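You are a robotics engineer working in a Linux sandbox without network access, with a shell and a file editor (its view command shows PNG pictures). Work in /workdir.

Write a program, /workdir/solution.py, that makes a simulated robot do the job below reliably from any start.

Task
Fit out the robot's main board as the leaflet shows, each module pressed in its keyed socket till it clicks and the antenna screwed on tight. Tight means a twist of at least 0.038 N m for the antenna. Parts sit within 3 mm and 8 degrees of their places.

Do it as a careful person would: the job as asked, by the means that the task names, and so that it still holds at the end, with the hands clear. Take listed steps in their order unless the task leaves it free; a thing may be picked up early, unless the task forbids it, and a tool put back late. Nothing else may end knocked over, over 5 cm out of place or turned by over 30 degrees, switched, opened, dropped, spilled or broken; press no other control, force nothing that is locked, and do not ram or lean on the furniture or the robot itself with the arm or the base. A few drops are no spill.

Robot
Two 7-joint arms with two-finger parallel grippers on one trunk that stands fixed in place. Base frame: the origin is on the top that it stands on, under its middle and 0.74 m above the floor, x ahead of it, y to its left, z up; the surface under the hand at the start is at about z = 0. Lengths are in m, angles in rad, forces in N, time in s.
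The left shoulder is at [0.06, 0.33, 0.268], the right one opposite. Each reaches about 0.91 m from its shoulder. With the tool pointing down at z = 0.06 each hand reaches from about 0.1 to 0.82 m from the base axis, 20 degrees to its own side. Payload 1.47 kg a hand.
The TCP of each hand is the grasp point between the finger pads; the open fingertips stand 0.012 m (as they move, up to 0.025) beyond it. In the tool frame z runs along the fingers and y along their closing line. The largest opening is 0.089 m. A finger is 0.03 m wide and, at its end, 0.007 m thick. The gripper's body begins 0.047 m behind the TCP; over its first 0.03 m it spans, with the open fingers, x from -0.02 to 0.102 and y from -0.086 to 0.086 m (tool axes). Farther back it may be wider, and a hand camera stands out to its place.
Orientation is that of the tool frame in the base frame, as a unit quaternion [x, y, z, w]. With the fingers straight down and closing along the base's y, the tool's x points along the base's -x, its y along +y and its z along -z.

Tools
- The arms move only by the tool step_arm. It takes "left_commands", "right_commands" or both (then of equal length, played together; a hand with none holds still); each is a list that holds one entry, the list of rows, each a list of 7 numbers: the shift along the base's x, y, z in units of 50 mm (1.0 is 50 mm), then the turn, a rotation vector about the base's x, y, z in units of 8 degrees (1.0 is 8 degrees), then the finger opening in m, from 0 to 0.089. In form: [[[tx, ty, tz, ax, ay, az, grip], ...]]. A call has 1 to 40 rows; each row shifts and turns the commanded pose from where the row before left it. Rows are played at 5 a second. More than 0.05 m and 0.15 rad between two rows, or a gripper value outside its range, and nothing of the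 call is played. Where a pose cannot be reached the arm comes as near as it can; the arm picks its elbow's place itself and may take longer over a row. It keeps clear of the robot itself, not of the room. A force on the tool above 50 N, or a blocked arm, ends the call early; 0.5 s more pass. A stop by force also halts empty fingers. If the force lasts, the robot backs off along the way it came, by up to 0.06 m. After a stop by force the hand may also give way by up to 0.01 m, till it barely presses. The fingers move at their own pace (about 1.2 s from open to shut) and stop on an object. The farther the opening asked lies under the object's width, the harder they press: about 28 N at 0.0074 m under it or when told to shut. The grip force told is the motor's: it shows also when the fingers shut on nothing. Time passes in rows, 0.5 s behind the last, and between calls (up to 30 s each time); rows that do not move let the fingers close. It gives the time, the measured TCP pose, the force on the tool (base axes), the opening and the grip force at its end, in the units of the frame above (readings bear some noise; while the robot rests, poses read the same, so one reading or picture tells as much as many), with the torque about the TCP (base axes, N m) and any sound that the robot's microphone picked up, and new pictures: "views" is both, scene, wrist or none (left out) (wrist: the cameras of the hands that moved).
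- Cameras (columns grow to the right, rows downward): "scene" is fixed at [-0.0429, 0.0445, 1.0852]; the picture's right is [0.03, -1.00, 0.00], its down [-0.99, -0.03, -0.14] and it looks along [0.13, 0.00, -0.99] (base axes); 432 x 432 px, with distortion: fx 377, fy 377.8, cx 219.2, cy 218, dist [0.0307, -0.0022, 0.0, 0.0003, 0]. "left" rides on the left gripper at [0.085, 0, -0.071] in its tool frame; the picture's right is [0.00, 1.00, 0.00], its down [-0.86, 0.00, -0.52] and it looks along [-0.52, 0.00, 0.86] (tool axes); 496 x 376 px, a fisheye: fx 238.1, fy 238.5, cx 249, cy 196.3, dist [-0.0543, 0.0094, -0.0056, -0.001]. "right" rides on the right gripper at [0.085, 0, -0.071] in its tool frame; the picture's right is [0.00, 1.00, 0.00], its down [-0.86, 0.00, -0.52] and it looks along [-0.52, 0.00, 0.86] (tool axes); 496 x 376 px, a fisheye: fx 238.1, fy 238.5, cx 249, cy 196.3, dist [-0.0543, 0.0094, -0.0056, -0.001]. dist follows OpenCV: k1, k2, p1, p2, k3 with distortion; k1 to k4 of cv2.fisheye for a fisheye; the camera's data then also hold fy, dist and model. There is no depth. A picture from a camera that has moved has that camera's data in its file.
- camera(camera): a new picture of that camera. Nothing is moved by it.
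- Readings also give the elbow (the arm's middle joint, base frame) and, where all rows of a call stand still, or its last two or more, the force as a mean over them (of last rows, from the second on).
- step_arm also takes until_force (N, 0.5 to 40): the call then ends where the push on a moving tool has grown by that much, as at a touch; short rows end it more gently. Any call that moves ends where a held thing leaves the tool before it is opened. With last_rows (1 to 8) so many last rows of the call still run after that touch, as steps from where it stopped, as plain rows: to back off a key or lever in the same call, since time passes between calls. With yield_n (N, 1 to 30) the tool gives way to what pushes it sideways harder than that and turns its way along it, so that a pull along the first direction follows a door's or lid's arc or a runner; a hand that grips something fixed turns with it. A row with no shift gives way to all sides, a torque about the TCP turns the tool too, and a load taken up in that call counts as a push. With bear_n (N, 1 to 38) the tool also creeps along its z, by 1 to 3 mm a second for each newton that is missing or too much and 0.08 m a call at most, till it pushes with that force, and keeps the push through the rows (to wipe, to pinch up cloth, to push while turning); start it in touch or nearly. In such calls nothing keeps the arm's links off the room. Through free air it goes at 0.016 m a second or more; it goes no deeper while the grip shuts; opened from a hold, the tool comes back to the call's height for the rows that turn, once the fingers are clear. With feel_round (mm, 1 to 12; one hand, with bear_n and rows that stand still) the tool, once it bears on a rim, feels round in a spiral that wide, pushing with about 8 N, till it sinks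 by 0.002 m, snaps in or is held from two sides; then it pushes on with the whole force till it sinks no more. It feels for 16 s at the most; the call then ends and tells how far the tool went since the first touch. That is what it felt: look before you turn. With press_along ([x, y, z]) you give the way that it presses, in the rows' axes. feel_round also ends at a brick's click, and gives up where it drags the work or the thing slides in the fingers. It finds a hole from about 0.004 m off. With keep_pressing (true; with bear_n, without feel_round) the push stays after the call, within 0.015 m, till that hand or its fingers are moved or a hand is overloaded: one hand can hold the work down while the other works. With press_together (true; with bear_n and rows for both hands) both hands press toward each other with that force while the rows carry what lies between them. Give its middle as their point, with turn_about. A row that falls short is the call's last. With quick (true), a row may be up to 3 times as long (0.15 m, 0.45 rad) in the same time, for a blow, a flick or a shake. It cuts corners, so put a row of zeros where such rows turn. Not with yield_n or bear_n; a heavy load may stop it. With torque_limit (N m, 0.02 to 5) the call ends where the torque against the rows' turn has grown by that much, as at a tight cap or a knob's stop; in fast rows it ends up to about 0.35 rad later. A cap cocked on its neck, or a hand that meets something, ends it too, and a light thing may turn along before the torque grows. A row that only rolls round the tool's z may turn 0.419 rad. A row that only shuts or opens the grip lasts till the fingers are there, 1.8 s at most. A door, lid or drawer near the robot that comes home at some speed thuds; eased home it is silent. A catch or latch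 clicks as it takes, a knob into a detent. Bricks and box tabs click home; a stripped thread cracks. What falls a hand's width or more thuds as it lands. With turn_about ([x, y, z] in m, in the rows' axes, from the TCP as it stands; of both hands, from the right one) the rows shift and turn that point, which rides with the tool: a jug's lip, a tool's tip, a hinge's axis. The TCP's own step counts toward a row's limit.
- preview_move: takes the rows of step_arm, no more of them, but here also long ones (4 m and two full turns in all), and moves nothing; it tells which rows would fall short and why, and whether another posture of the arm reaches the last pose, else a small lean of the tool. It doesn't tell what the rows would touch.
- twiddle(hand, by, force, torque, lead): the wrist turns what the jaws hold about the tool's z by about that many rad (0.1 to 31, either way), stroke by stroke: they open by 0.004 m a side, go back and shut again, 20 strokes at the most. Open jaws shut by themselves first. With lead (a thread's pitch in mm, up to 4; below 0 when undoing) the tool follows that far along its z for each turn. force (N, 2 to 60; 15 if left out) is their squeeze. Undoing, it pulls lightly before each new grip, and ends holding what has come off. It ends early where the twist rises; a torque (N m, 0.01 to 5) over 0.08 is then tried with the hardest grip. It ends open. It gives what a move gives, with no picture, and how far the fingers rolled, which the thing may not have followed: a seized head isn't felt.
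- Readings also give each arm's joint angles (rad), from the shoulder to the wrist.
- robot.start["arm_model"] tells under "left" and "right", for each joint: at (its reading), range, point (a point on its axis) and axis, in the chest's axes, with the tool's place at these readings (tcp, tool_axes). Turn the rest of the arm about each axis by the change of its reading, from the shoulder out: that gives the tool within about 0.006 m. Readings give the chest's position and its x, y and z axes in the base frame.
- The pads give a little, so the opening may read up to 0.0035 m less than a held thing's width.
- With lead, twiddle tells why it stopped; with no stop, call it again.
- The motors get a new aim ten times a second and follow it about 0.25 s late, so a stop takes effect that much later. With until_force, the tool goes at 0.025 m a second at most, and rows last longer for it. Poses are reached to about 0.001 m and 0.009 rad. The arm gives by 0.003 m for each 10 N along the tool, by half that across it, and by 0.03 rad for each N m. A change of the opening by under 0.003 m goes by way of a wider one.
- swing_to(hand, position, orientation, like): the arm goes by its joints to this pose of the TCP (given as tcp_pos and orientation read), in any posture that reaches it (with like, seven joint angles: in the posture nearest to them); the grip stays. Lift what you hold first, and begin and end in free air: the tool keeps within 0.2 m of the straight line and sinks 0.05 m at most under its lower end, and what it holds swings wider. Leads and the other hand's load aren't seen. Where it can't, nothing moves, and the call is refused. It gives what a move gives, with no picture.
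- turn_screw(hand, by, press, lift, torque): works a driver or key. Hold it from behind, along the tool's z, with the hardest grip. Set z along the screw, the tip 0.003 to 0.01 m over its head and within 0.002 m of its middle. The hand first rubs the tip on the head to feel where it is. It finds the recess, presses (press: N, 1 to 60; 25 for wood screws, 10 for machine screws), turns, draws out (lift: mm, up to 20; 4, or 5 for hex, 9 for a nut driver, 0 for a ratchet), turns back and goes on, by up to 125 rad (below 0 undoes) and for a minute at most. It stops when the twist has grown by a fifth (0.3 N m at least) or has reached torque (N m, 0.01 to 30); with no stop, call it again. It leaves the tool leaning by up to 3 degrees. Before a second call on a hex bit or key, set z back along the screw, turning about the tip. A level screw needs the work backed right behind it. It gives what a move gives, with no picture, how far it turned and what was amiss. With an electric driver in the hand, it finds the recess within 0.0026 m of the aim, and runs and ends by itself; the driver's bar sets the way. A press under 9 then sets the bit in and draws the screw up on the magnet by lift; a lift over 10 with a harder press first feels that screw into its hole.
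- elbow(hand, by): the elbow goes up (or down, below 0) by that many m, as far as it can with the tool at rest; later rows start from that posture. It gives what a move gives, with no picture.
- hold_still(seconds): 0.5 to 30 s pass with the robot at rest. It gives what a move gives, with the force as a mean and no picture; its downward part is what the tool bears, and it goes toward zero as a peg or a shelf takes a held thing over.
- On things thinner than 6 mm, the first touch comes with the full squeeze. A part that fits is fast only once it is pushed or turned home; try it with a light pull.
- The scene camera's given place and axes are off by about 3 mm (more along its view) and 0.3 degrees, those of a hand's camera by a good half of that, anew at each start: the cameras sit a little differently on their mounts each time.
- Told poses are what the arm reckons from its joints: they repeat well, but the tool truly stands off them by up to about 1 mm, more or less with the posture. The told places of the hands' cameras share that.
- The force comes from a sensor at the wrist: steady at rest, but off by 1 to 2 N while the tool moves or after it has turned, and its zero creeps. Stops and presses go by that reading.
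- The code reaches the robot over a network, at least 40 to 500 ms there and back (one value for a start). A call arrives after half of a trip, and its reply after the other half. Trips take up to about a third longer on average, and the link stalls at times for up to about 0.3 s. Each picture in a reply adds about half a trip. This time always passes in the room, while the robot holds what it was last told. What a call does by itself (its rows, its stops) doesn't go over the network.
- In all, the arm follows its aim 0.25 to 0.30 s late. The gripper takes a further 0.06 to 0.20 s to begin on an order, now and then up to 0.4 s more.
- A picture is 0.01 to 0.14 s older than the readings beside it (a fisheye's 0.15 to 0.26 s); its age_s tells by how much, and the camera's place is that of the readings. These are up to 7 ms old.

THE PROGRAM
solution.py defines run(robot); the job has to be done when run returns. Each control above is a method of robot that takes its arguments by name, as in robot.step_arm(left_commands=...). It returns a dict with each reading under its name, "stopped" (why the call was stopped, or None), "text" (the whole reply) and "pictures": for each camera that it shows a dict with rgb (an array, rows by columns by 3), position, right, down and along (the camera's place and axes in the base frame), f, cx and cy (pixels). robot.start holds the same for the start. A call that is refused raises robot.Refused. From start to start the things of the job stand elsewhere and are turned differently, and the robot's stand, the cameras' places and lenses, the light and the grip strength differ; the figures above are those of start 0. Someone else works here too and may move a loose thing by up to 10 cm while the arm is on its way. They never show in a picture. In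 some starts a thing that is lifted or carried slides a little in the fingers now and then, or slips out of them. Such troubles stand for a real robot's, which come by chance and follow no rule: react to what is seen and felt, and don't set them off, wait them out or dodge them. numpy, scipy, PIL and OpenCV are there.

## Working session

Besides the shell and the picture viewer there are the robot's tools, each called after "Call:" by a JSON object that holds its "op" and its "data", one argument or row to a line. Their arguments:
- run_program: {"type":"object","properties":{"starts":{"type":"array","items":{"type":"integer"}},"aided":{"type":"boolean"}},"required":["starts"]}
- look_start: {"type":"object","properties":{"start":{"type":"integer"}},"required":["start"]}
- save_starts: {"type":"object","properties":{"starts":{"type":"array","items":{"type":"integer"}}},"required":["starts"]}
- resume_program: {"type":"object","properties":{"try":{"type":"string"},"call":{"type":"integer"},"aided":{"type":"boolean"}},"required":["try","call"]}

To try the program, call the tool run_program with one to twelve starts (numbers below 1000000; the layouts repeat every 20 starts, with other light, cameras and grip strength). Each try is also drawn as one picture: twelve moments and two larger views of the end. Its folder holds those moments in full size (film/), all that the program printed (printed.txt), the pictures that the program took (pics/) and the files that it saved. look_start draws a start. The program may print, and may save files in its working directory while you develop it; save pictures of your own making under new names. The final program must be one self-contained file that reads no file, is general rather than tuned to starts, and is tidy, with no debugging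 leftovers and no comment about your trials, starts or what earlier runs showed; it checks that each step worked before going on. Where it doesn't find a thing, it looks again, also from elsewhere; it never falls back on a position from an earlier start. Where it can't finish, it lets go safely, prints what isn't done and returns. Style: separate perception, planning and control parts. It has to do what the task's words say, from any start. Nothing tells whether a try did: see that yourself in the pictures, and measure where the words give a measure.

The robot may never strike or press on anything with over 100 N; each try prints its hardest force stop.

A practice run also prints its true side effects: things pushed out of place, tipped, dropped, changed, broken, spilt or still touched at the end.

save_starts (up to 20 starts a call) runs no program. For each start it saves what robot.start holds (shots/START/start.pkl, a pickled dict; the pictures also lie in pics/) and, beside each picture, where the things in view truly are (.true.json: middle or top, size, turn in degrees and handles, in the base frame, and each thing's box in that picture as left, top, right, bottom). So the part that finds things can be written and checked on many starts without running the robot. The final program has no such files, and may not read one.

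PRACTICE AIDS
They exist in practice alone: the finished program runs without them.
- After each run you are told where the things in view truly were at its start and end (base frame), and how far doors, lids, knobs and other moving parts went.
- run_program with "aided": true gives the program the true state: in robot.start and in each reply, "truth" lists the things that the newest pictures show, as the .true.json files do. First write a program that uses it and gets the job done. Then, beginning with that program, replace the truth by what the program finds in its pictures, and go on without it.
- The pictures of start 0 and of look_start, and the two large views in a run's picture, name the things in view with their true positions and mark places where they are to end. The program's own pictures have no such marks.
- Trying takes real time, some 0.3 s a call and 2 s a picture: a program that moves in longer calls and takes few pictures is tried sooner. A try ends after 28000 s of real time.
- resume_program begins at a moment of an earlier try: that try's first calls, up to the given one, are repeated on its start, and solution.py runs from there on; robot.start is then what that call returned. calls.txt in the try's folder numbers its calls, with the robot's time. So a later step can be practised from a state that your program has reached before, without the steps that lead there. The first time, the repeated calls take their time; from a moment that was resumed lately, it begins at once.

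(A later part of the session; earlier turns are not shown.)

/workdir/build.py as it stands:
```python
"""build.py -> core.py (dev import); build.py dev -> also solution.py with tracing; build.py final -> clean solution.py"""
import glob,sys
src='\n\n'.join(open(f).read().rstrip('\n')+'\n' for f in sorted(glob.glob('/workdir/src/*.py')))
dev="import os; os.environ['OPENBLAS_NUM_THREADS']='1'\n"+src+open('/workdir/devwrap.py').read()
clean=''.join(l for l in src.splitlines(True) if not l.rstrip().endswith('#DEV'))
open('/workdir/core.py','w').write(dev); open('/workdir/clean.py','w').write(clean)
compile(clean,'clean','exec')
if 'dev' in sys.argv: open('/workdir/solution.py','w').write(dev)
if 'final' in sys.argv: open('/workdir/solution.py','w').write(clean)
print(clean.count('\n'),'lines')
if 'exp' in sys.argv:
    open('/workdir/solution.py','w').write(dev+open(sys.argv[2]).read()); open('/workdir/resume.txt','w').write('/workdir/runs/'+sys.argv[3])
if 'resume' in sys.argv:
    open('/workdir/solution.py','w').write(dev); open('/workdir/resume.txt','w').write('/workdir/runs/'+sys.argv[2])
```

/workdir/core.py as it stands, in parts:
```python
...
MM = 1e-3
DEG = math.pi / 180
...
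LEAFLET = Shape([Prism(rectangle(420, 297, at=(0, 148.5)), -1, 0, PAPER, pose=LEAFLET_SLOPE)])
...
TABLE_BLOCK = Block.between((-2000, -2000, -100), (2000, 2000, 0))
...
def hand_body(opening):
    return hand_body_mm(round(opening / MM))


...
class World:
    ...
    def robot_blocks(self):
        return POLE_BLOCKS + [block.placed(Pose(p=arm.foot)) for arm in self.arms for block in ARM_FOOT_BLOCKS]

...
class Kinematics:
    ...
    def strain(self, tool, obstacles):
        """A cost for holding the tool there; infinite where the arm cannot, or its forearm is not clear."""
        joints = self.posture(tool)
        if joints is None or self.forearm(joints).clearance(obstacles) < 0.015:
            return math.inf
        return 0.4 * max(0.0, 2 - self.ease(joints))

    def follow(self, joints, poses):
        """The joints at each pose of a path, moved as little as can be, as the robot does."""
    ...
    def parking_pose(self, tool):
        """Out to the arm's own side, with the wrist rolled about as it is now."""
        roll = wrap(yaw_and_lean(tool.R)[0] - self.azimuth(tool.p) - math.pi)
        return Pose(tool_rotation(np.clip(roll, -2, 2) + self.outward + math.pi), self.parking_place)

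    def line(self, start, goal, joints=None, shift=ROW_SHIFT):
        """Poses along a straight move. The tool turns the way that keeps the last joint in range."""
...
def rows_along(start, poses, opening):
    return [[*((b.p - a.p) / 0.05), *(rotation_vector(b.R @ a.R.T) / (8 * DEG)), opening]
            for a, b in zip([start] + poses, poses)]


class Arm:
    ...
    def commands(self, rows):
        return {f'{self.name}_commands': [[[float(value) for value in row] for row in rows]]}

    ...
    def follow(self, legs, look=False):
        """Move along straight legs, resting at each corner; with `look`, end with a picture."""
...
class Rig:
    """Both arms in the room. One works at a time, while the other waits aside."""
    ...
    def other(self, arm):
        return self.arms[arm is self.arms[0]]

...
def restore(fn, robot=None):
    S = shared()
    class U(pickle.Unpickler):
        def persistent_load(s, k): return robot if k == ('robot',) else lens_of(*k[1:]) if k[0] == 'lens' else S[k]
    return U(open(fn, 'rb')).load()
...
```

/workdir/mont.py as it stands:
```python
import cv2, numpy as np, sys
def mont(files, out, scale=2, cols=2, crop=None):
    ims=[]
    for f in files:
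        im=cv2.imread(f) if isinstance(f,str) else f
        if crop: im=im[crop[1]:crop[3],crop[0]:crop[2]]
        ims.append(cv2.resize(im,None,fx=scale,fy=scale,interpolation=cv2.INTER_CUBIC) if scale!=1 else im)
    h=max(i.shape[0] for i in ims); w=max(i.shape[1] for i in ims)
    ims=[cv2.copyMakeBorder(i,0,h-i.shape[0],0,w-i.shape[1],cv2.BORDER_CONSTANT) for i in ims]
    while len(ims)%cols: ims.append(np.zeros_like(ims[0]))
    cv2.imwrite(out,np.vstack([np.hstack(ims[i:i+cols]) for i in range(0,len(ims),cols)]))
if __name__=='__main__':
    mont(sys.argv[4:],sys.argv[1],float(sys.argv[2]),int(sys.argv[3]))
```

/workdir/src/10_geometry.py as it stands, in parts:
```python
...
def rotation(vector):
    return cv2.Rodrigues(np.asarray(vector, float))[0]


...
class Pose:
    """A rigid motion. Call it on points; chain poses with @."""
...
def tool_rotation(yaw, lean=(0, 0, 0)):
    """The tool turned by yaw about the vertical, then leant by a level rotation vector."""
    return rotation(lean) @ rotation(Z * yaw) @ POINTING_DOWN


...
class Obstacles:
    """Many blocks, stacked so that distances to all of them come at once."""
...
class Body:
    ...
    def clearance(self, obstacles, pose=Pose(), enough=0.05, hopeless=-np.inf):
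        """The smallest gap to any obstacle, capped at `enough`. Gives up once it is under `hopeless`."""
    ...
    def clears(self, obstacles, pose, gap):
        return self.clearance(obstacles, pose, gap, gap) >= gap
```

```bash
cd /workdir && cat pic.py | head -30; python3 pic.py 030_start4 269 271 277 283 294 295; cat src/34_finding.py src/36_tracking.py
```

```text
"""python3 pic.py RUN call call ... : montage of the pictures taken at those calls (crop around the fingers with c)"""
import sys,re,glob
from mont import mont
run='runs/'+sys.argv[1]; args=sys.argv[2:]; crop=None; scale=1; cols=3
if args[0]=='c': crop=(148,150,348,310); scale=2; cols=4; args=args[1:]
calls=[int(l.split()[0]) for l in open(run+'/trace.txt') if ' PIC' in l and '  . ' in l]
files=sorted([f for f in glob.glob(run+'/pics/*.png') if not f.split('/')[-1].startswith('000') and 'scene' not in f],key=lambda f:int(f.split('/')[-1].split('_')[0]))
files=files[len(files)-len(calls):] if len(files)>len(calls) else files
pick=[files[min(range(len(calls)),key=lambda i:abs(calls[i]-int(a)))] for a in args]
print(pick); mont(pick,'v/a.png',scale,min(cols,len(pick)),crop)
['runs/030_start4/pics/313_right.png', 'runs/030_start4/pics/315_right.png', 'runs/030_start4/pics/321_right.png', 'runs/030_start4/pics/327_right.png', 'runs/030_start4/pics/339_right.png', 'runs/030_start4/pics/340_right.png']
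# ======================================================================================
# Perception: finding the things
# ======================================================================================

MAP_STEP = 4 * MM
MAP = np.stack(np.meshgrid(np.arange(-0.16, 0.8, MAP_STEP), np.arange(-0.8, 0.8, MAP_STEP), 0, indexing='ij'), -1)[:, :, 0]
LEVEL = dict(shift=(0.02, 0.02, 0.3 * MM), turn=(0.1 * DEG, 0.1 * DEG, 10 * DEG))


def mount_error(view):
    """How far the camera truly sits from its told place, in the tool frame, judged by the fingers:
    they are where it is black inside their outline, and not black just outside of it."""
    (plates, _), cover = view.hand
    sighting = Sighting(view, [cover], view.tool.p, 0.06)
    places = view.tool(np.array(list(itertools.product(np.arange(-7.5, 7.6, 1.5) * MM, repeat=3))))
    inner, outer = (rough_scores(shape, 2 * MM, [sighting], np.array([view.tool.R] * len(places)),
                                 places + view.tool.R @ shape.middle)
                    for shape in (plates, finger_shapes(round(view.opening, 4), margin=2)[0]))
    pose = Pose(view.tool.R, places[np.argmax(inner - 0.5 * outer)])
    pose = refine(plates, pose, [sighting], Belief(view.tool, (4 * MM,) * 3, (0.1 * DEG,) * 3))
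    return (view.tool.p - pose.p - sighting.shift) @ view.tool.R


def votes(sightings, pictures, height):
    """Lay one value per pixel of each sighting on the map, at a height, and average over them."""
    total, weight = 0.0, 0.0
    for sighting, picture in zip(sightings, pictures):
        columns, rows, distance = sighting.view.project(MAP + height * Z)
        pixels = sighting.pixels(columns, rows)
        seen = (distance < sighting.depth.take(pixels) + 0.02) / distance ** 2
        total, weight = total + seen * picture.take(pixels), weight + seen
    return total / (weight + 1.0)


def blurred(values, radius):
    return cv2.GaussianBlur(values, (0, 0), radius / MAP_STEP)


def peaks(values, apart, count):
    """The places of the highest summits on the map, with their heights."""
    cells = np.flatnonzero(values == ndimage.maximum_filter(values, round(2 * apart / MAP_STEP) + 1))
    cells = cells[np.argsort(-values.take(cells))[:count]]
    return list(zip(MAP.reshape(-1, 3)[cells], values.take(cells)))


def find_table(world, views):
    """The table top: the outline round all the mat that has been seen, a little inside its edge."""
    sightings = [Sighting(view, [(world.robot_shape, Pose())] + view.hand) for view in views]
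    mat = blurred(votes(sightings, [colour_odds()[sighting.cells, MAT] > 0.5 for sighting in sightings], 0), 0.008)
    patches, _ = ndimage.label(ndimage.binary_erosion(mat > 0.7, iterations=2))
    points = MAP[patches == 1 + np.argmax(np.bincount(patches.ravel(), minlength=2)[1:])]
    points = np.vstack([points, world.table.corners] if world.table else [points])[:, :2] / MM
    outline = cv2.approxPolyDP(points[ConvexHull(points).vertices].astype(np.float32), 8, True)[:, 0]
    return Shape([Prism(outline[ConvexHull(outline).vertices], -10, 0, MAT)])


def find_bench(world, views):
    """The bench's pose, or None where the views do not show it well."""
    sightings = [Sighting(view, world.things() + view.hand) for view in views]
    green = votes(sightings, [colour_odds()[sighting.cells, BOARD] for sighting in sightings], 0.026)
    seeds = [Pose.flat(*place[:2], yaw * DEG) for place, _ in peaks(blurred(np.maximum(green, 0), 0.04), 0.1, 3)
             for yaw in range(0, 180, 15)]
    pose = search(PLATES, 20 * MM, sightings, seeds, (0.012, 0.012, 0), (0, 0, 5 * DEG), keep=1, rounds=5)[0]
    poses = [refine(BENCH, guess, sightings, Belief(guess, **LEVEL)) for guess in (pose, pose @ Pose.flat(0, 0, math.pi))]
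    fit = max((Fit(pose, *evidence(BENCH, pose, sightings)) for pose in poses), key=lambda fit: fit.gain)
    trace('bench', fit.quality, fit.area) #DEV
    return fit.pose if fit.area > 20000 and fit.quality > 1 else None


def find_leaflet(world, views):
    """The leaflet's pose, or None. It stands on the mat, somewhere ahead, and faces the robot."""
    sightings = [Sighting(view, world.things() + view.hand) for view in views]
    seeds = [Pose.flat(x, y, math.atan2(y, x) + (yaw - 90) * DEG) for x in np.arange(0.2, 0.8, 0.08)
             for y in np.arange(-0.5, 0.51, 0.1) for yaw in (-30, 0, 30)]
    pose = search(LEAFLET_ON_MAT, 35 * MM, sightings, seeds, (0.03, 0.03, 0), (0, 0, 10 * DEG), keep=1)[0]
    pose = refine(LEAFLET, pose, sightings, Belief(pose, **LEVEL), spans=(12, 9, 6, 4, 3))
    fit = Fit(pose, *evidence(LEAFLET_ON_MAT, pose, sightings))
    trace('leaflet', fit.quality, fit.area) #DEV
    return pose if fit.area > 20000 and fit.quality > 0.8 else None


def settled(world, kind, pose, without):
    """The pose, lowered or raised onto what bears it; on the open mat, also laid as it would rest."""
    points = pose(kind.body.groups[0][0])
    gaps = Obstacles(world.supports() + world.part_blocks(without)).distances(points).min(axis=1)
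    down = min(kind.rests, key=lambda rest: pose.R[2] @ rest)
    if gaps[1:].min() > 2 * MM and angle_between(pose.R @ down, -Z) < 30 * DEG:
        pose = pose.turned(swing(pose.R @ down, -Z), pose(kind.shape.middle))
        gaps = pose(kind.hull)[:, 2]
    return pose.shifted(-Z * (gaps.min() - np.clip(gaps.min(), -MM, MM)))


def sightings_of(world, kind, spot, views, without=(), light=ANY_LIGHT):
    things = world.things(without)
    return [Sighting(view, things + view.hand, spot, kind.shape.reach + 0.022, light) for view in views]


def fit_part(world, kind, spot, views, without=(), guess=None):
    """The best fit of a part near a spot, and its lead over the best fit that is turned otherwise."""
    sightings = sightings_of(world, kind, spot, views, without, USUAL_LIGHT)

    def fitted(start):
        free = refine(kind.shape, start, sightings)
        pose = settled(world, kind, free, without)
        if pose.angle_to(free) > 2 * DEG:
            level = Belief(pose, (5 * MM, 5 * MM, 0.7 * MM), LEVEL['turn'])
            pose = settled(world, kind, refine(kind.shape, pose, sightings, level, spans=(4, 3, 2)), without)
        return Fit(pose, *evidence(kind.shape, pose, sightings))

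    def climbed(seeds, size, **options):
        return search(kind.shape, round(kind.shape.reach / 4.2, 4), sightings, seeds, (size * 5 * MM,) * 3,
                      (size * 12 * DEG,) * 3, **options)

    lift = Z * world.height_at(spot)
    seeds = [kind.resting(down, *spot[:2], yaw * DEG).shifted(lift) for down in kind.rests for yaw in range(0, 360, 30)]
    fits = [fitted(pose) for pose in climbed(seeds, 1.0, keep=3) + ([guess] if guess else [])]
    best = max(fits, key=lambda fit: fit.gain)
    if best.quality > 1.5:
        fits += [fitted(climbed([best.pose @ turn], 0.4, keep=1, rounds=6)[0]) for turn in kind.lookalikes]
        best = max(fits, key=lambda fit: fit.gain)
    return best, best.gain - max([fit.gain for fit in fits if not kind.same_way(fit.pose, best.pose)] + [0])


def views_of(spot, views, count, things=()):
    """The nearest views in which a spot shows."""
    points, found = spot + 0.012 * OUTLOOKS[::16], []
    for view in views:
        local = view.camera.inverse(points)
        columns, rows, distance = view.lens.project(*local.T)
        shows = (np.minimum(columns, rows) > 0) & (rows < view.lens.size[0]) & (columns < view.lens.size[1])
        shows &= local[:, 2] > distance * math.cos(FIELD_OF_VIEW)
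        shows &= distance < render(view.camera, unit(local), [*things, *view.hand])[0] + 0.03
        if shows.mean() > 0.8:
            found.append((distance[0], view))
    return [view for _, view in sorted(found, key=lambda pair: pair[0])[:count]]


def find_parts(world, views):
    """Add to the world those missing parts that the views show. Returns the spots that it cannot explain."""
    if not views or not world.missing():
        return []
    things = world.things()
    sightings = [Sighting(view, things + view.hand) for view in views]
    maps, leads = {}, []
    for kind in world.missing():
        marked = [np.clip(colour_odds()[:, kind.marks].max(axis=1)[s.cells] - s.expected, 0, 5) * (s.colour < PAPER)
                  for s in sightings]
        maps[kind] = np.max([blurred(votes(sightings, marked, height), 0.005) for height in (0.008, 0.024)], axis=0)
    for spot, strength in peaks(np.max(list(maps.values()), axis=0), 0.012, 30):
        spot = spot + Z * 0.016
        if strength < 0.6 or not world.missing():
            break
        if Obstacles(world.furniture() + world.part_blocks()).distances(spot).min() < 0.006:
            continue
        cell, near = tuple(np.rint((spot - MAP[0, 0]) / MAP_STEP).astype(int)[:2]), views_of(spot, views, 4, things)
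        fits = [(fit_part(world, kind, spot, near)[0], kind) for kind in world.missing()
                if maps[kind][cell] > 0.4 * strength and len(near) > 1]
        fit, kind = max(fits, key=lambda pair: pair[0].gain, default=(None, None))
        trace('   spot', spot[:2], round(strength, 2), [(k.name[:3], int(f.gain), round(f.quality, 1)) for f, k in fits]) #DEV
        if fit and fit.quality > 2.2:
            world.parts.append(Part(kind, fit.pose))
        else:
            leads.append(spot)
    return leads
# ======================================================================================
# Perception: keeping track of things that have been found
# ======================================================================================

FAINT_FIT = -0.6


def near(kind, pose, other, shift, turn):
    """Whether two poses of a part are as good as the same."""
    return norm(pose(kind.shape.middle) - other(kind.shape.middle)) < shift and (
        angle_between(pose.R[:, 2], other.R[:, 2]) if kind is ANTENNA else pose.angle_to(other)) < turn


def shows_gone(world, part, view, without=()):
    """Whether a view shows, where a part should be, too much of what lies behind it."""
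    sighting, = sightings_of(world, part.kind, part.middle, [view], [part, *without])
    pixels, colours = sighting.cover(part.kind.shape, part.pose)
    bare = (sighting.gain(pixels, colours) < -2) & (sighting.expected.take(pixels) > 0)
    trace('      bare', part.kind.name, 'share %.2f of %d, gain %.1f' % (bare.sum() / (len(pixels) + 1), len(pixels), sighting.gain(pixels, colours).sum() / (len(pixels) + 1))) if bare.sum() > 0.1 * len(pixels) else None #DEV
    return bare.sum() > 0.22 * len(pixels) + 60


def as_seen(shape, pose, sightings, belief=None):
    """The fit of a shape near a pose, placed as the last view has it: each arm is a little off."""
    pose = refine(shape, pose, sightings, belief)
    return Fit(pose.shifted(sightings[-1].shift), *evidence(shape, pose, sightings))


def track_part(world, part, view):
    """A resting part's pose as a new view has it."""
    sightings = sightings_of(world, part.kind, part.middle, part.views[-2:] + [view], [part])
    fit = as_seen(part.kind.shape, part.pose, sightings, Belief(part.pose, (2 * MM,) * 3, (0.3 * DEG, 0.3 * DEG, DEG)))
    return settled(world, part.kind, fit.pose, [part])


def track_bench(world, views, spot, reach):
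    """The bench's pose near a spot, as the last view has it."""
    sightings = [Sighting(view, world.things([BENCH]) + view.hand, spot, reach, ANY_LIGHT) for view in views]
    belief = Belief(world.bench, (1.5 * MM, 1.5 * MM, 0.5 * MM), (0.03 * DEG, 0.03 * DEG, 0.15 * DEG))
    return as_seen(BENCH, world.bench, sightings, belief).pose


def shows_seated(world, part, views):
    """Whether the views show a part in its place on the board, against which it may stand out but faintly."""
    if not views:
        return False
    place = track_bench(world, views, part.middle, 0.06) @ world.bench.inverse @ part.pose
    sightings = sightings_of(world, part.kind, part.middle, views, [part])
    fit = as_seen(part.kind.shape, place, sightings, Belief(place, (2 * MM,) * 3, (3 * DEG,) * 3))
    trace('sits', part.kind.name, 'q %.1f area %d' % (fit.quality, fit.area), offset(place, fit.pose, part.kind.shape), compare(part.kind, fit.pose)) #DEV
    return fit.quality > FAINT_FIT and near(part.kind, fit.pose, place, 4 * MM, 8 * DEG)


def track_held(world, part, view, grip):
    """The fit of a part between the fingers: where it was, unless it has clearly slid or swung on the pads.
    One camera cannot tell every such shift from every other, so it is taken to slide up or down."""
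    shape, closing = part.kind.shape, view.tool.R[:, 1]
    down = unit(closing * closing[2] - Z)
    axes = np.array([np.cross(closing, down), closing, down]).T
    sightings = sightings_of(world, part.kind, part.middle, [view], [part])
    twist = (1.5 if grip.round else 0.2) * DEG

    def fitted(pose, slide, turn):
        return as_seen(shape, pose, sightings, Belief(pose, (0.3 * MM, 0.3 * MM, slide), (twist, turn, twist), axes))

    def likeliest(angles):
        pads = view.tool((fingertip(view.opening) - 7 * MM) * Z)
        poses = [part.pose.turned(closing * angle * DEG, pads).shifted(down * way * MM)
                 for angle in angles for way in range(-8, 16)]
        scores = rough_scores(shape, round(shape.reach / 10, 4), sightings, np.array([pose.R for pose in poses]),
                              np.array([pose(shape.middle) for pose in poses]))
        return poses[np.argmax(scores)]

    slid, swung = likeliest([0]), likeliest(range(-60, 61, 4))
    firm, slid, swung = fitted(part.pose, 0.3 * MM, 0.2 * DEG), fitted(slid, 2 * MM, 0.2 * DEG), fitted(swung, 2 * MM, 3 * DEG)
    trace('held', 'firm %.0f slid %.0f swung %.0f area %d' % (firm.gain, slid.gain, swung.gain, firm.area), *[offset(part.pose, f.pose, shape, axes) for f in (firm, slid, swung)]) #DEV
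    snapshot('held', world, part, view, grip) #DEV
    best = slid if slid.gain > firm.gain + 0.01 * abs(firm.gain) + 120 else firm
    return swung if swung.quality > 1.5 and swung.gain > best.gain + 0.08 * abs(best.gain) + 600 else best
```

View /workdir/v/a.png

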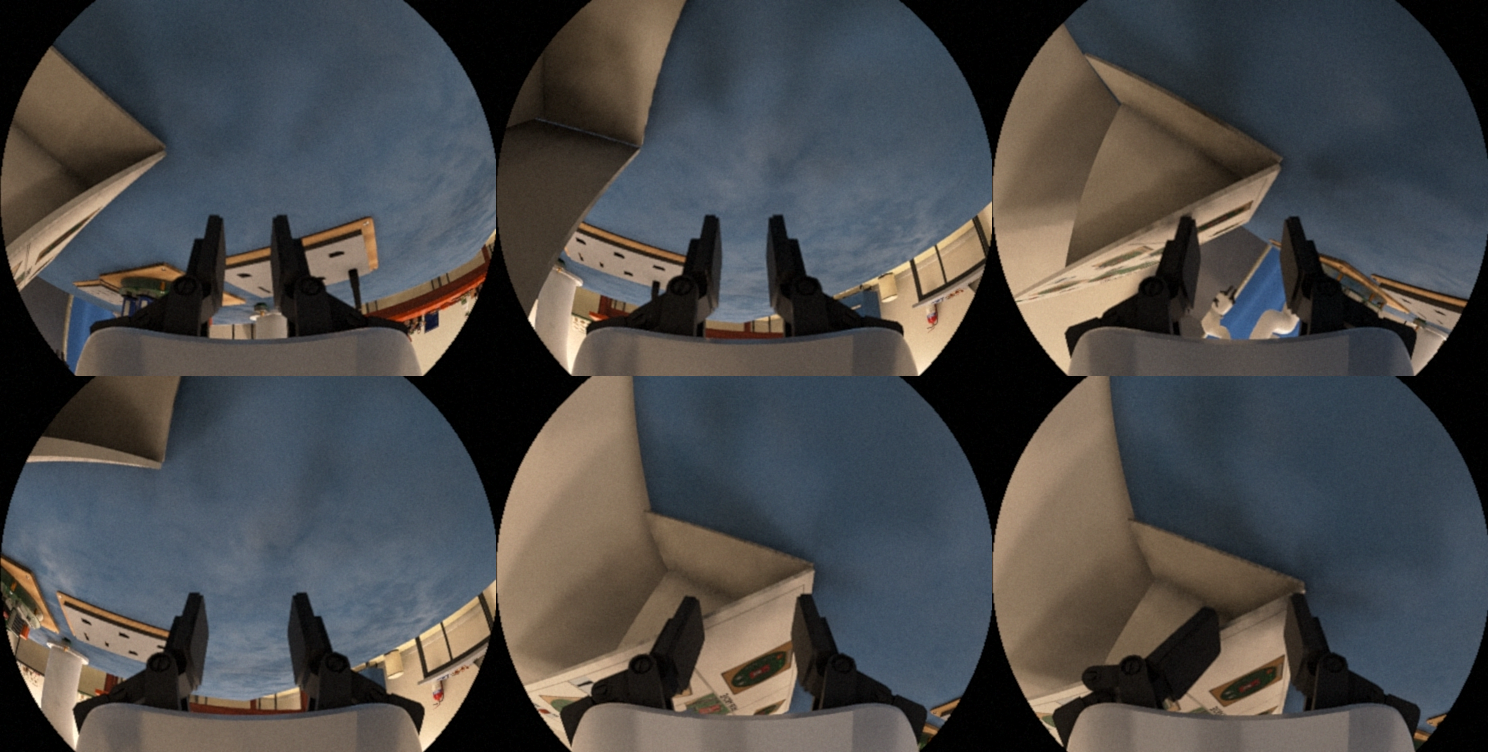

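```bash
cd /workdir && grep preview_move runs/030_start2/trace.txt | cut -c1-330 | awk '{$1="";$2="";print}' | sort | uniq -c | sort -rn | head -12; cat > t13.py <<'E'
from core import *
import glob,json
for r in sorted(glob.glob('runs/029_*')+glob.glob('runs/030_*')):
    cks=sorted(glob.glob(r+'/ck_*.pkl')); job,_,T=restore(cks[3]); W=job.world
    t=[t for t in T.values() if t['name']=='leaflet'][0]
    m=W.leaflet(LEAFLET.middle); print(r,'true',t['centre'],t['yaw'],'est',m,W.leaflet.yaw/DEG,'diff',(t['centre']-m)@W.leaflet.R/MM, t.get('size'))
E
python3 t13.py; grep -h '^ *[0-9]* *[0-9.]* leaflet' runs/029*/trace.txt runs/030*/trace.txt; cat src/32_fitting.py src/30_camera.py
```

```text
     10   . preview_move r 16 [0] w None [right hand would fall short: row 15, 16 (row 15: the arm would meet the robot's body; short by 0.003 m and 0.105 rad; no clear posture reaches the last pose from here)]
      8   . preview_move r 14 [0] w None [right hand would fall short: row 12, 13, 14 (row 12: the arm would meet the robot's body; short by 0.003 m and 0.087 rad; no clear posture reaches the last pose from here)]
      8   . preview_move r 10 [0] w None [right hand would fall short: row 9, 10 (row 9: the arm would meet the robot's body; short by 0.006 m and 0.122 rad; no clear posture reaches the last pose from here; it does with the tool turned by [0.297, -0.367, 0.209] rad about]
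      5   . preview_move r 18 [0] w None [right hand would fall short: row 18 (row 18: the arm would meet the robot's body; short by 0.013 m and 0.0 rad; no clear posture reaches the last pose from here; it does with the tool turned by [0.227, 0.035, -0.14] rad about the ]
      5   . preview_move r 15 [0] w None [right hand would fall short: row 15 (row 15: the arm would meet the robot's body; short by 0.013 m and 0.0 rad; no clear posture reaches the last pose from here; it does with the tool turned by [0.227, 0.035, -0.14] rad about the ]
      4   . preview_move r 15 [0] w None [right hand would fall short: row 14, 15 (row 14: the arm would meet the robot's body; short by 0.004 m and 0.122 rad; no clear posture reaches the last pose from here)]
      4   . preview_move r 14 [0] w None [right hand would fall short: row 14 (row 14: the arm would meet the robot's body; short by 0.063 m and 0.0 rad; no clear posture reaches the last pose from here)]
      4   . preview_move r 14 [0] w None [right hand would fall short: row 13, 14 (row 13: the arm would meet the robot's body; short by 0.008 m and 0.035 rad; no clear posture reaches the last pose from here)]
      4   . preview_move r 13 [0] w None [right hand would fall short: row 13 (row 13: the arm would meet the robot's body; short by 0.063 m and 0.0 rad; no clear posture reaches the last pose from here)]
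      4   . preview_move r 13 [0] w None [right hand would fall short: row 13 (row 13: the arm would meet the robot's body; short by 0.062 m and 0.0 rad; no clear posture reaches the last pose from here)]
      3   . preview_move r 12 [0] w None [right hand would fall short: row 12 (row 12: the arm would meet the robot's body; short by 0.059 m and 0.0 rad; no clear posture reaches the last pose from here; it does with the tool turned by [0.175, 0.157, -0.105] rad about the]
      3   . preview_move r 12 [0] w None [right hand would fall short: row 12 (row 12: the arm would meet the robot's body; short by 0.058 m and 0.0 rad; no clear posture reaches the last pose from here; it does with the tool turned by [0.175, 0.157, -0.105] rad about the]
runs/029_start12 true [0.599, 0.056, 0.133] -86.0 est [0.5782 0.0538 0.1341] -85.817238410454 diff [-0.7053 20.9486 -1.1627] [0.42, 0.193, 0.265]
runs/029_start15 true [0.537, -0.017, 0.133] -93.0 est [ 0.5141 -0.0158  0.1339] -92.49603241301709 diff [ 0.2455 22.9377 -0.9644] [0.42, 0.193, 0.265]
runs/029_start6 true [0.634, -0.051, 0.133] -95.0 est [ 0.6115 -0.0511  0.1339] -95.48189125448393 diff [-2.2336 22.4303 -0.8801] [0.42, 0.193, 0.265]
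runs/029_start9 true [0.636, 0.063, 0.133] -98.0 est [0.6137 0.0639 0.1334] -97.79711409787784 diff [-2.168  22.2209 -0.4541] [0.42, 0.193, 0.265]
runs/030_start0 true [0.548, 0.122, 0.133] -87.0 est [0.525  0.1209 0.1333] -86.95118743651437 diff [ 0.1463 23.0702 -0.3472] [0.42, 0.193, 0.265]
runs/030_start1 true [0.617, 0.039, 0.133] -85.0 est [0.595  0.0347 0.1338] -85.23383640163023 diff [-2.4372 22.314  -0.7714] [0.42, 0.193, 0.265]
runs/030_start12 true [0.599, 0.056, 0.133] -86.0 est [0.5779 0.0538 0.1341] -85.79908300895751 diff [-0.6522 21.187  -1.1614] [0.42, 0.193, 0.265]
runs/030_start2 true [0.495, 0.014, 0.133] -91.0 est [0.474  0.0128 0.1337] -91.2069839483333 diff [-1.6306 20.9877 -0.7693] [0.42, 0.193, 0.265]
runs/030_start4 true [0.628, -0.266, 0.133] -85.0 est [ 0.6032 -0.2405  0.1337] -85.71262759205227 diff [27.3199 22.7811 -0.7076] [0.42, 0.193, 0.265]
runs/030_start5 true [0.569, 0.016, 0.133] -85.0 est [0.5489 0.0141 0.1339] -85.07723128100896 diff [-0.1961 20.2167 -0.9712] [0.42, 0.193, 0.265]
  20   36.0 leaflet 1.73 178814
  14   25.1 leaflet 1.73 196680
  15   26.9 leaflet 1.92 141652
  14   25.5 leaflet 1.7 139602
  14   29.0 leaflet 1.7 192552
  21   49.7 leaflet 1.87 143025
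  20   38.1 leaflet 1.73 178862
  21   55.2 leaflet 1.83 199216
  15   29.4 leaflet 1.67 83504
  15   27.7 leaflet 1.8 164423
# ======================================================================================
# Perception: fitting a shape to pictures
# ======================================================================================

VIEW_SHIFT = 0.35 * MM


def rough_scores(shape, spacing, sightings, R, middles):
    """How well the shape explains the sightings, for many poses at once, by points on its skin."""
    points, normals, colours, areas = shape.skin(spacing)
    points, normals = (points - shape.middle).astype(np.float32), normals.astype(np.float32)
    exposed = (shape.exposure(spacing) * areas).astype(np.float32)
    scores = np.zeros(len(R))
    for sighting, first in itertools.product(sightings, range(0, len(R), 128)):
        camera, lens, some = sighting.camera, sighting.view.lens, slice(first, first + 128)
        turned = (camera.R.T @ R[some]).astype(np.float32)
        ahead = ((middles[some] - camera.p) @ camera.R).astype(np.float32)
        eyes = -(ahead[:, None] @ turned)[:, 0]
        local = (turned.reshape(-1, 3) @ points.T).reshape(len(turned), 3, -1) + ahead[..., None]
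        columns, rows, distance = lens.project(local[:, 0], local[:, 1], local[:, 2])
        pixels = sighting.pixels(columns, rows)
        facing = np.maximum(eyes @ normals.T - (normals * points).sum(axis=1), 0)
        weights = exposed[(eyes @ OUTLOOKS.T).argmax(axis=1)] * facing / (distance * distance * distance)
        weights *= distance < sighting.depth.take(pixels) + 0.002
        scores[some] += (weights * sighting.gain(pixels, colours)).sum(axis=1) * lens.focal[0] ** 2
    return scores


def many_rotations(vectors):
    angles = np.linalg.norm(vectors, axis=1)[:, None, None] + 1e-12
    cross = np.cross(np.eye(3), vectors[:, None]) / angles
    return np.eye(3) + np.sin(angles) * cross + (1 - np.cos(angles)) * cross @ cross


def search(shape, spacing, sightings, seeds, shift, turn, keep=6, rounds=9, axes=np.eye(3)):
    """Climb from many seed poses by random steps that shrink. Returns the best distinct poses."""
    random = np.random.default_rng(0)
    R, middles = np.array([seed.R for seed in seeds]), np.array([seed(shape.middle) for seed in seeds])
    for size, count in zip(np.geomspace(1, 0.25, rounds), np.geomspace(len(seeds), 2 * keep, rounds)):
        tries = int(np.clip(900 / len(R), 6, 40))
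        steps = random.normal(size=(len(R), tries, 6)) * np.r_[shift, turn] * size
        steps *= random.uniform(0.2, 1.2, (len(R), tries, 2)).repeat(3, axis=2)
        steps[:, 0] = 0
        steps = (steps.reshape(-1, 3) @ axes.T).reshape(-1, 6)
        R, middles = many_rotations(steps[:, 3:]) @ R.repeat(tries, 0), middles.repeat(tries, 0) + steps[:, :3]
        scores = rough_scores(shape, spacing, sightings, R, middles)
        best = scores.reshape(-1, tries).argmax(axis=1) + np.arange(0, len(R), tries)
        best = best[np.argsort(-scores[best])]
        best = best[distinct(R[best], middles[best], 20 * DEG * size ** 0.5, 3 * max(shift))][:round(count)]
        R, middles = R[best], middles[best]
    return [Pose(rotated, middle - rotated @ shape.middle) for rotated, middle in zip(R[:keep], middles)]


def distinct(R, places, angle, distance):
    """Which poses of a ranked list are not near a better one."""
    flat = R.reshape(-1, 9)
    near = (flat @ flat.T > 1 + 2 * math.cos(angle)) & (np.abs(places - places[:, None]).max(axis=2) < distance)
    return ~np.tril(near, -1).any(axis=1)


def visible_edges(shape, pose, sighting):
    """Points on the edges that show, the direction across each, and the colours on either side."""
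    camera, focal = sighting.camera, sighting.view.lens.focal[0]
    eye = pose.inverse(camera.p)
    starts, ends, normals, others = np.moveaxis(shape.edges, 1, 0)
    front, other_front = ((eye - starts) * normals).sum(axis=1) > 0, ((eye - starts) * others).sum(axis=1) > 0
    chosen = (front != other_front) | (front & ((normals * others).sum(axis=1) < 0.85))
    starts, ends = starts[chosen], ends[chosen]
    lengths = np.linalg.norm(unit(starts - eye) - unit(ends - eye), axis=1) * focal
    counts = np.round(lengths / max(2.5, lengths.sum() / 1200)).astype(int)
    edge = np.repeat(np.arange(len(counts)), counts)
    along = (np.arange(len(edge)) - (np.cumsum(counts) - counts)[edge] + 0.5) / counts[edge]
    points = starts[edge] + along[:, None] * (ends - starts)[edge]
    across = unit(np.cross((ends - starts)[edge], points - eye))
    distance = np.linalg.norm(points - eye, axis=1)
    sides = []
    for offset in (-1.2, 1.2):
        beside = points + across * (offset * distance / focal)[:, None]
        depth, colour, normal = shape.cast(eye, unit(beside - eye))
        pixels = sighting.pixels(*sighting.view.project(pose(beside) + sighting.shift)[:2])
        behind = sighting.depth.take(pixels)
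        own = depth < behind + MM
        sides.append((np.where(own, depth, behind), np.where(own, colour, sighting.colour.take(pixels)),
                      normal * own[:, None]))
    (depth, colour, normal), (other_depth, other_colour, other_normal) = sides
    shows = np.minimum(depth, other_depth) > distance * 0.975
    shows &= shape.cast(eye, unit(points - eye))[0] > distance - 0.3 * MM
    shows &= (colour != other_colour) | ((normal * other_normal).sum(axis=1) < 0.75)
    return pose(points[shows]), across[shows] @ pose.R.T, colour[shows], other_colour[shows]


def find_edges(sighting, points, across, colour, other_colour, span):
    """Look across each expected edge for a real one. Returns how far off it is, and a weight."""
    view, odds = sighting.view, sighting.odds
    pixel = np.linalg.norm(points - sighting.camera.p, axis=1) / view.lens.focal[0]
    steps = np.arange(-2 * span - 4, 2 * span + 5) / 2
    line = (points + sighting.shift)[:, None] + across[:, None] * (pixel[:, None] * steps)[..., None]
    columns, rows, _ = view.project(line)
    profile = cv2.remap(view.rgb, columns.astype(np.float32), rows.astype(np.float32), cv2.INTER_LINEAR)
    contrast = np.linalg.norm(profile[:, 6:-2] - profile[:, 2:-6], axis=2)
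    cells = sighting.cells.take(sighting.pixels(columns, rows))
    before, after = odds[cells[:, :-8], colour[:, None]], odds[cells[:, 8:], other_colour[:, None]]
    plausible = 1 / (1 + np.exp(-2 * (before + 1.2))) / (1 + np.exp(-2 * (after + 1.2)))
    strength = contrast ** 2 / (contrast ** 2 + 14 ** 2) * plausible
    peaks = np.zeros_like(strength)
    peaks[:, 1:-1] = strength[:, 1:-1] * (contrast[:, 1:-1] >= np.maximum(contrast[:, :-2], contrast[:, 2:]))
    best = np.clip((peaks * np.exp(-(steps[4:-4] / span) ** 2)).argmax(axis=1), 1, peaks.shape[1] - 2)
    each = np.arange(len(points))
    low, top, high = (contrast[each, best + i] for i in (-1, 0, 1))
    offset = steps[4:-4][best] + np.clip(0.25 * (high - low) / np.maximum(2 * top - low - high, 1e-6), -0.25, 0.25)
    weight = peaks[each, best] * np.where(colour == other_colour, 0.4, 1.0)
    return offset * pixel, weight / pixel ** 2


@dataclass
class Belief:
    """A pose known beforehand, with how far it may be off along and about the given axes."""
    pose: Pose
    shift: tuple
    turn: tuple
    axes: np.ndarray = field(default_factory=lambda: np.eye(3))

    def pull(self, pose, pivot):
        """Its information matrix, and the step from a pose back to it."""
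        information = np.zeros((6, 6))
        information[:3, :3] = self.axes @ np.diag(np.power(self.shift, -2.0)) @ self.axes.T
        information[3:, 3:] = self.axes @ np.diag(np.power(self.turn, -2.0)) @ self.axes.T
        return information, np.r_[self.pose(pivot) - pose(pivot), rotation_vector(self.pose.R @ pose.R.T)]


def refine(shape, pose, sightings, belief=None, spans=(6, 5, 4, 3, 2, 2)):
    """Move the shape till its edges lie on those in the pictures. Each view may shift a little."""
    belief = belief or Belief(pose, (10 * MM,) * 3, (20 * DEG,) * 3)
    for sighting in sightings:
        sighting.shift = np.zeros(3)
    for span in spans:
        middle = pose(shape.middle)
        information, back = belief.pull(pose, shape.middle)
        matrix, vector = np.zeros((6 + 3 * len(sightings),) * 2), np.zeros(6 + 3 * len(sightings))
        matrix[:6, :6], vector[:6] = information, information @ back
        for i, sighting in enumerate(sightings):
            own = np.arange(6 + 3 * i, 9 + 3 * i)
            matrix[own, own], vector[own] = VIEW_SHIFT ** -2, -sighting.shift * VIEW_SHIFT ** -2
            points, across, colour, other_colour = visible_edges(shape, pose, sighting)
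            if len(points):
                offsets, weights = find_edges(sighting, points, across, colour, other_colour, span)
                pixels = offsets * sighting.view.lens.focal[0] / np.linalg.norm(points - sighting.camera.p, axis=1)
                weights = weights / (1 + (pixels / (0.3 * span)) ** 2) / 2
                slopes, used = np.c_[across, np.cross(points - middle, across), across], np.r_[:6, own]
                matrix[np.ix_(used, used)] += slopes.T @ (slopes * weights[:, None])
                vector[used] += slopes.T @ (weights * offsets)
        step = np.linalg.solve(matrix, vector)
        pose = pose.turned(step[3:6], middle).shifted(step[:3])
        for sighting, shift in zip(sightings, step[6:].reshape(-1, 3)):
            sighting.shift = sighting.shift + shift
    return pose


def evidence(shape, pose, sightings):
    """The gain from putting the shape there, summed over its pixels, and how many those are."""
    gains = np.concatenate([sighting.gain(*sighting.cover(shape, pose)) for sighting in sightings])
    return float(gains.sum()), len(gains)


@dataclass
class Fit:
    """A pose that a part may have, with the evidence for it."""
    pose: Pose
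    gain: float
    area: int

    @property
    def quality(self):
        return self.gain / (self.area + 100)
# ======================================================================================
# Perception: pictures and colours
# ======================================================================================

FIELD_OF_VIEW = 1.09
TINT_LOW, TINT_STEP, TINT_COUNT = np.array([2.3, -1.3, -1.5]), np.array([0.11, 0.036, 0.036]), (31, 82, 76)
STRAY_SHARE = 0.04


def tints(rgb):
    """Colours as lightness, red tint and blue tint: shade changes little but the first."""
    logs = np.log(np.asarray(rgb, np.float32) + 10)
    return logs @ np.array([[1 / 3, 1, 0], [1 / 3, -1, -1], [1 / 3, 0, 1]], np.float32)


@functools.lru_cache(maxsize=None)
def colour_odds(light=USUAL_LIGHT):
    """By tint cell and colour: the log odds for that colour against any colour."""
    steps = [low + step * np.arange(count) for low, step, count in zip(TINT_LOW, TINT_STEP, TINT_COUNT)]
    density = np.zeros((*TINT_COUNT, UNKNOWN))
    for colour, mixture in PALETTE.items():
        lightings = [lighting for lighting in light if colour not in MATT or not lighting[2]]
        for (share, rgb, spread), (chance, shade, glare) in itertools.product(mixture, lightings):
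            lit = shade * np.array(rgb) + glare * LAMP_RGB
            bells = [np.exp(-((values - middle) / width) ** 2 / 2) / width
                     for values, middle, width in zip(steps, tints(lit), np.multiply(spread, 1 + 0.4 * (1 - shade)))]
            density[..., colour] += share * chance * np.einsum('i,j,k->ijk', *bells)
    density = density.reshape(-1, UNKNOWN)
    odds = density / (density.mean(axis=1, keepdims=True) + 0.02)
    return np.c_[np.log(STRAY_SHARE + (1 - STRAY_SHARE) * odds), np.zeros(len(odds))].astype(np.float32)


def balanced(rgb):
    """The picture with light and colour cast evened out, so that the mat has its usual blue."""
    rgb = cv2.GaussianBlur(rgb.astype(np.float32), (0, 0), 0.6)
    some = rgb[::3, ::3].reshape(-1, 3)
    _, red, blue = tints(some).T
    mat = (red < -0.08) & (red > -0.45) & (blue > 0.06) & (blue < 0.38)
    return rgb * (MAT_RGB / np.median(some[mat], axis=0)).astype(np.float32) if mat.mean() > 0.02 else rgb


class Lens:
    """A fisheye lens: the ray of each pixel, and the pixel of each ray."""

    def __init__(self, size, focal, centre, distortion):
        self.size, self.focal, self.centre, self.distortion = size, focal, centre, distortion
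        angles = np.linspace(0.001, 1.4, 400)
        bent = angles * np.polyval((*distortion[::-1], 1), angles ** 2)
        self.stretch = np.polyfit(np.cos(angles), bent / np.sin(angles), 5).tolist()
        rows, columns = np.indices(size)
        right, down = (columns - centre[0]) / focal[0], (rows - centre[1]) / focal[1]
        aside = np.hypot(right, down) + 1e-9
        angle = np.interp(aside, bent, angles)
        self.rays = np.stack([right / aside * np.sin(angle), down / aside * np.sin(angle), np.cos(angle)], axis=-1)
        self.blind = angle > FIELD_OF_VIEW

    def project(self, x, y, z):
        """Column, row and distance of points in the camera's frame."""
        distance = np.sqrt(x * x + y * y + z * z)
        cosine, scale = np.maximum(z / distance, 0.17), self.stretch[0]
        for term in self.stretch[1:]:
            scale = scale * cosine + term
        scale = np.where(z > 0, scale / distance, 1e4)
        return x * scale * self.focal[0] + self.centre[0], y * scale * self.focal[1] + self.centre[1], distance


lens_of = functools.lru_cache(maxsize=None)(Lens)


class View:
    """A hand camera's picture, with where it was taken from."""

    def __init__(self, picture, opening, mount_error=np.zeros(3)):
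        u, _, vt = np.linalg.svd(np.array([picture['right'], picture['down'], picture['along']], float).T)
        told = Pose(u @ vt, picture['position'])
        self.tool = told @ CAMERA_MOUNT.inverse
        self.camera = told.shifted(self.tool.R @ mount_error)
        self.opening = opening
        self.raw = picture['rgb']
        self.lens = lens_of(self.raw.shape[:2], (float(picture['f']), float(picture['fy'])),
                            (float(picture['cx']), float(picture['cy'])), tuple(picture['dist']))

    def rgb(self):
        return balanced(self.raw)

    def cells(self):
        """Each pixel's row in the table of colour odds."""
        steps = np.rint((tints(self.rgb) - TINT_LOW) / TINT_STEP).astype(int)
        return np.ravel_multi_index(np.moveaxis(steps, -1, 0), TINT_COUNT, mode='clip').astype(np.int32)

    @property
    def hand(self):
        return [(shape, self.tool) for shape in finger_shapes(round(self.opening, 4))]

    def project(self, points):
        return self.lens.project(*np.moveaxis((points - self.camera.p) @ self.camera.R, -1, 0))


def render(camera, rays, things):
    """The depth and colour that rays in the camera's frame meet among (shape, pose) pairs."""
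    depth, colour = np.full(len(rays), 10.0), np.full(len(rays), UNKNOWN)
    for shape, pose in things:
        local = pose.inverse @ camera
        near = rays_near(np.zeros(3), rays, local.inverse(shape.middle), shape.reach)
        if len(near):
            found, seen, _ = shape.cast(local.p, rays[near] @ local.R.T)
            first = found < depth[near]
            depth[near[first]], colour[near[first]] = found[first], seen[first]
    return depth, colour


class Sighting:
    """The part of a view around some spot, and what would be seen there with nothing on the spot."""

    def __init__(self, view, things, spot=None, reach=0.0, light=USUAL_LIGHT):
        self.view, self.shift, self.odds = view, np.zeros(3), colour_odds(light)
        height, width = view.lens.size
        self.left, self.top, right, bottom = 0, 0, width, height
        if spot is not None and norm(spot - view.camera.p) > 1.3 * reach:
            columns, rows, _ = view.project(spot + reach * OUTLOOKS)
            self.left, right = np.clip([columns.min(), columns.max() + 2], (0, 2), (width - 2, width)).astype(int)
            self.top, bottom = np.clip([rows.min(), rows.max() + 2], (0, 2), (height - 2, height)).astype(int)
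        window = np.s_[self.top:bottom, self.left:right]
        self.rays, self.cells = view.lens.rays[window], view.cells[window]
        depth, colour = render(view.camera, self.rays.reshape(-1, 3), things)
        self.depth, self.colour = depth.reshape(self.cells.shape).astype(np.float32), colour.reshape(self.cells.shape)
        self.depth[view.lens.blind[window]] = self.depth[[0, -1]] = self.depth[:, [0, -1]] = 0
        padded, (height, width) = np.pad(self.colour, 2, mode='edge'), self.cells.shape
        self.expected = np.max([self.odds[self.cells, padded[row:row + height, column:column + width]]
                                for row, column in ((2, 2), (0, 2), (4, 2), (2, 0), (2, 4))], axis=0)

    @property
    def camera(self):
        return self.view.camera.shifted(-self.shift)

    def pixels(self, columns, rows):
        """Flat indices into the window; points outside of it land on its blind rim."""
        height, width = self.cells.shape
        return (np.clip(rows + (0.5 - self.top), 0, height - 1).astype(np.int32) * width
                + np.clip(columns + (0.5 - self.left), 0, width - 1).astype(np.int32))

    def gain(self, pixels, colours):
        """How much better these colours explain these pixels than what was expected there."""
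        return self.odds.take(self.cells.take(pixels) * (UNKNOWN + 1) + colours) - self.expected.take(pixels)

    def cover(self, shape, pose):
        """The pixels in which the shape would show, and its colour in each."""
        local = pose.inverse @ self.camera
        depth, colour, _ = shape.cast(local.p, self.rays.reshape(-1, 3) @ local.R.T)
        pixels = np.flatnonzero(depth < self.depth.ravel() + MM)
        return pixels, colour[pixels]
```

```bash
cd /workdir && cat src/10_geometry.py | sed -n 95,185p; cat > e3.py <<'E'
def plain_run(robot):
    rig=Rig(robot); W=rig.world; rnd=np.random.default_rng(1); out=[]
    L,Rr=rig.arms
    for a in rig.arms:
        a.follow([a.kinematics.line(a.tool,a.kinematics.parking_pose(a.tool),a.joints)])
    obs=Obstacles(W.robot_blocks()+[TABLE_BLOCK])
    while len(out)<900:
        a=rig.arms[rnd.integers(2)]; K=a.kinematics
        c=[K.foot,np.zeros(3),rig.other(a).kinematics.foot][rnd.choice(3,p=[.5,.35,.15])]
        p=c+rotation(Z*rnd.uniform(-2.4,2.4))@X*rnd.uniform(0.07,0.2)+Z*rnd.uniform(0.02,0.1)
        tool=Pose(tool_rotation(rnd.uniform(-3.14,3.14),rotation(Z*rnd.uniform(0,6.28))@X*rnd.uniform(0,60)*DEG),p)
        if K.strain(tool,obs)==math.inf or not hand_body(0.089).clears(obs,tool,2*MM): continue
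        if hand_body(0.089).clearance(Obstacles(W.robot_blocks()),tool,0.2)>0.07: continue
        rows=rows_along(a.tool,[tool],a.opening)
        t=robot.r.preview_move(**a.commands(rows))['text']
        out.append((a.name,tool.R,tool.p,t))
    pickle.dump(out,open('probe.pkl','wb'))
E
python3 build.py exp e3.py x
```

```text
    """The tool turned by yaw about the vertical, then leant by a level rotation vector."""
    return rotation(lean) @ rotation(Z * yaw) @ POINTING_DOWN


def yaw_and_lean(R):
    lean = swing(-Z, R[:, 2])
    return Pose(rotation(-lean) @ R @ POINTING_DOWN).yaw, lean


class Block:
    """An obstacle: a box whose edges along its z are rounded, up to a full cylinder."""

    def __init__(self, pose, half, rounding=0.0):
        self.pose, self.half, self.rounding = pose, np.asarray(half, float), rounding

    @staticmethod
    def between(low, high, rounding=0.0):
        low, high = np.array(low) * MM, np.array(high) * MM
        return Block(Pose(p=(low + high) / 2), (high - low) / 2, rounding * MM)

    @staticmethod
    def rod(a, b, radius):
        a, b = np.asarray(a, float), np.asarray(b, float)
        pose = Pose(rotation(swing(Z, unit(b - a))), (a + b) / 2)
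        return Block(pose, (radius, radius, norm(b - a) / 2), radius)

    def placed(self, pose):
        return Block(pose @ self.pose, self.half, self.rounding)


class Obstacles:
    """Many blocks, stacked so that distances to all of them come at once."""

    def __init__(self, blocks):
        self.blocks = list(blocks)
        self.R = np.array([block.pose.R for block in self.blocks])
        self.p = np.array([block.pose.p for block in self.blocks])[:, None]
        self.half = np.array([block.half for block in self.blocks])[:, None]
        self.rounding = np.array([block.rounding for block in self.blocks])[:, None]

    def distances(self, points, which=slice(None)):
        """Signed distances, by block and point."""
        over = np.abs((np.reshape(points, (-1, 3)) - self.p[which]) @ self.R[which]) - self.half[which]
        rounding = self.rounding[which]
        x, y, z = over[..., 0] + rounding, over[..., 1] + rounding, over[..., 2]
        side = np.hypot(np.maximum(x, 0), np.maximum(y, 0)) + np.minimum(np.maximum(x, y), 0) - rounding
        return np.hypot(np.maximum(side, 0), np.maximum(z, 0)) + np.minimum(np.maximum(side, z), 0)


class Body:
    """A moving body in collision checks: groups of small spheres, each (centres, radius)."""

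    def __init__(self, groups):
        self.groups = [(np.reshape(points, (-1, 3)), radius) for points, radius in groups]
        self.middles = np.array([points.mean(axis=0) for points, _ in self.groups])
        self.reaches = np.array([np.linalg.norm(points - middle, axis=1).max() + radius
                                 for (points, radius), middle in zip(self.groups, self.middles)])

    @staticmethod
    def box(low, high, spacing, radius=0.0):
        """Spheres on the surface of a box given in mm."""
        low, high = np.array(low, float) + radius, np.array(high, float) - radius
        axes = [np.linspace(a, b, math.ceil(abs(b - a) / spacing) + 1) for a, b in zip(low, high)]
        points = np.array(list(itertools.product(*axes)))
        outer = (np.isclose(points, low) | np.isclose(points, high)).any(axis=1)
        return Body([(points[outer] * MM, radius * MM)])

    def __add__(self, other):
        return Body(self.groups + other.groups)

    def placed(self, pose):
        return Body([(pose(points), radius) for points, radius in self.groups])

    def clearance(self, obstacles, pose=Pose(), enough=0.05, hopeless=-np.inf):
        """The smallest gap to any obstacle, capped at `enough`. Gives up once it is under `hopeless`."""
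        bounds = obstacles.distances(pose(self.middles)) - self.reaches
        gap = enough
        for group in np.argsort(bounds.min(axis=0)):
            near = np.flatnonzero(bounds[:, group] < gap)
            if not len(near) or gap < hopeless:
                break
            points, radius = self.groups[group]
            gap = min(gap, float(obstacles.distances(pose(points), near).min()) - radius)
        return gap

    def clears(self, obstacles, pose, gap):
        return self.clearance(obstacles, pose, gap, gap) >= gap
2567 lines
```

Call:
{"op": "run_program", "data": {
  "starts": [2],
  "aided": true
}}

```text
start 2: the program ran to its end; ended at 200 s after 902 calls; force stops 0; side effects: none; picture: runs/031_start2/film.png
truly, at the start (base frame, m): gyro module middle [0.016, 0.108, 0.008], turned 66.0 degrees; processor board middle [0.324, -0.277, 0.015], turned 178.0 degrees; fuse middle [0.109, 0.19, 0.004], turned -97.0 degrees; fuse middle [0.168, 0.112, 0.014], turned 154.0 degrees; relay middle [0.173, -0.406, 0.014], turned -113.0 degrees; capacitor middle [0.026, -0.248, 0.023], turned -25.0 degrees; capacitor middle [0.354, -0.128, 0.023], turned -73.0 degrees; driver card middle [0.228, 0.12, 0.011], turned 84.0 degrees; driver card middle [0.352, 0.355, 0.021], turned 170.0 degrees; driver card middle [0.084, 0.005, 0.021], turned 37.0 degrees; driver card middle [0.081, 0.166, 0.021], turned -136.0 degrees; radio module middle [0.218, -0.413, 0.013], turned -167.0 degrees; antenna middle [0.202, -0.299, 0.038], turned -90.0 degrees; leaflet middle [0.495, 0.014, 0.133], turned -91.0 degrees
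truly, at the end (base frame, m): gyro module middle [0.016, 0.108, 0.008], turned 66.0 degrees; processor board middle [0.324, -0.277, 0.015], turned 178.0 degrees; fuse middle [0.109, 0.19, 0.004], turned -97.0 degrees; fuse middle [0.168, 0.112, 0.014], turned 154.0 degrees; relay middle [0.173, -0.406, 0.014], turned -113.0 degrees; capacitor middle [0.026, -0.248, 0.023], turned -25.0 degrees; capacitor middle [0.354, -0.128, 0.023], turned -73.0 degrees; driver card middle [0.228, 0.12, 0.011], turned 84.0 degrees; driver card middle [0.352, 0.355, 0.021], turned 170.0 degrees; driver card middle [0.084, 0.005, 0.021], turned 37.0 degrees; driver card middle [0.081, 0.166, 0.021], turned -136.0 degrees; radio module middle [0.218, -0.413, 0.013], turned -167.0 degrees; antenna middle [0.202, -0.299, 0.038], turned -90.0 degrees
sim 12 real 523 cpu 18 calls 2
```

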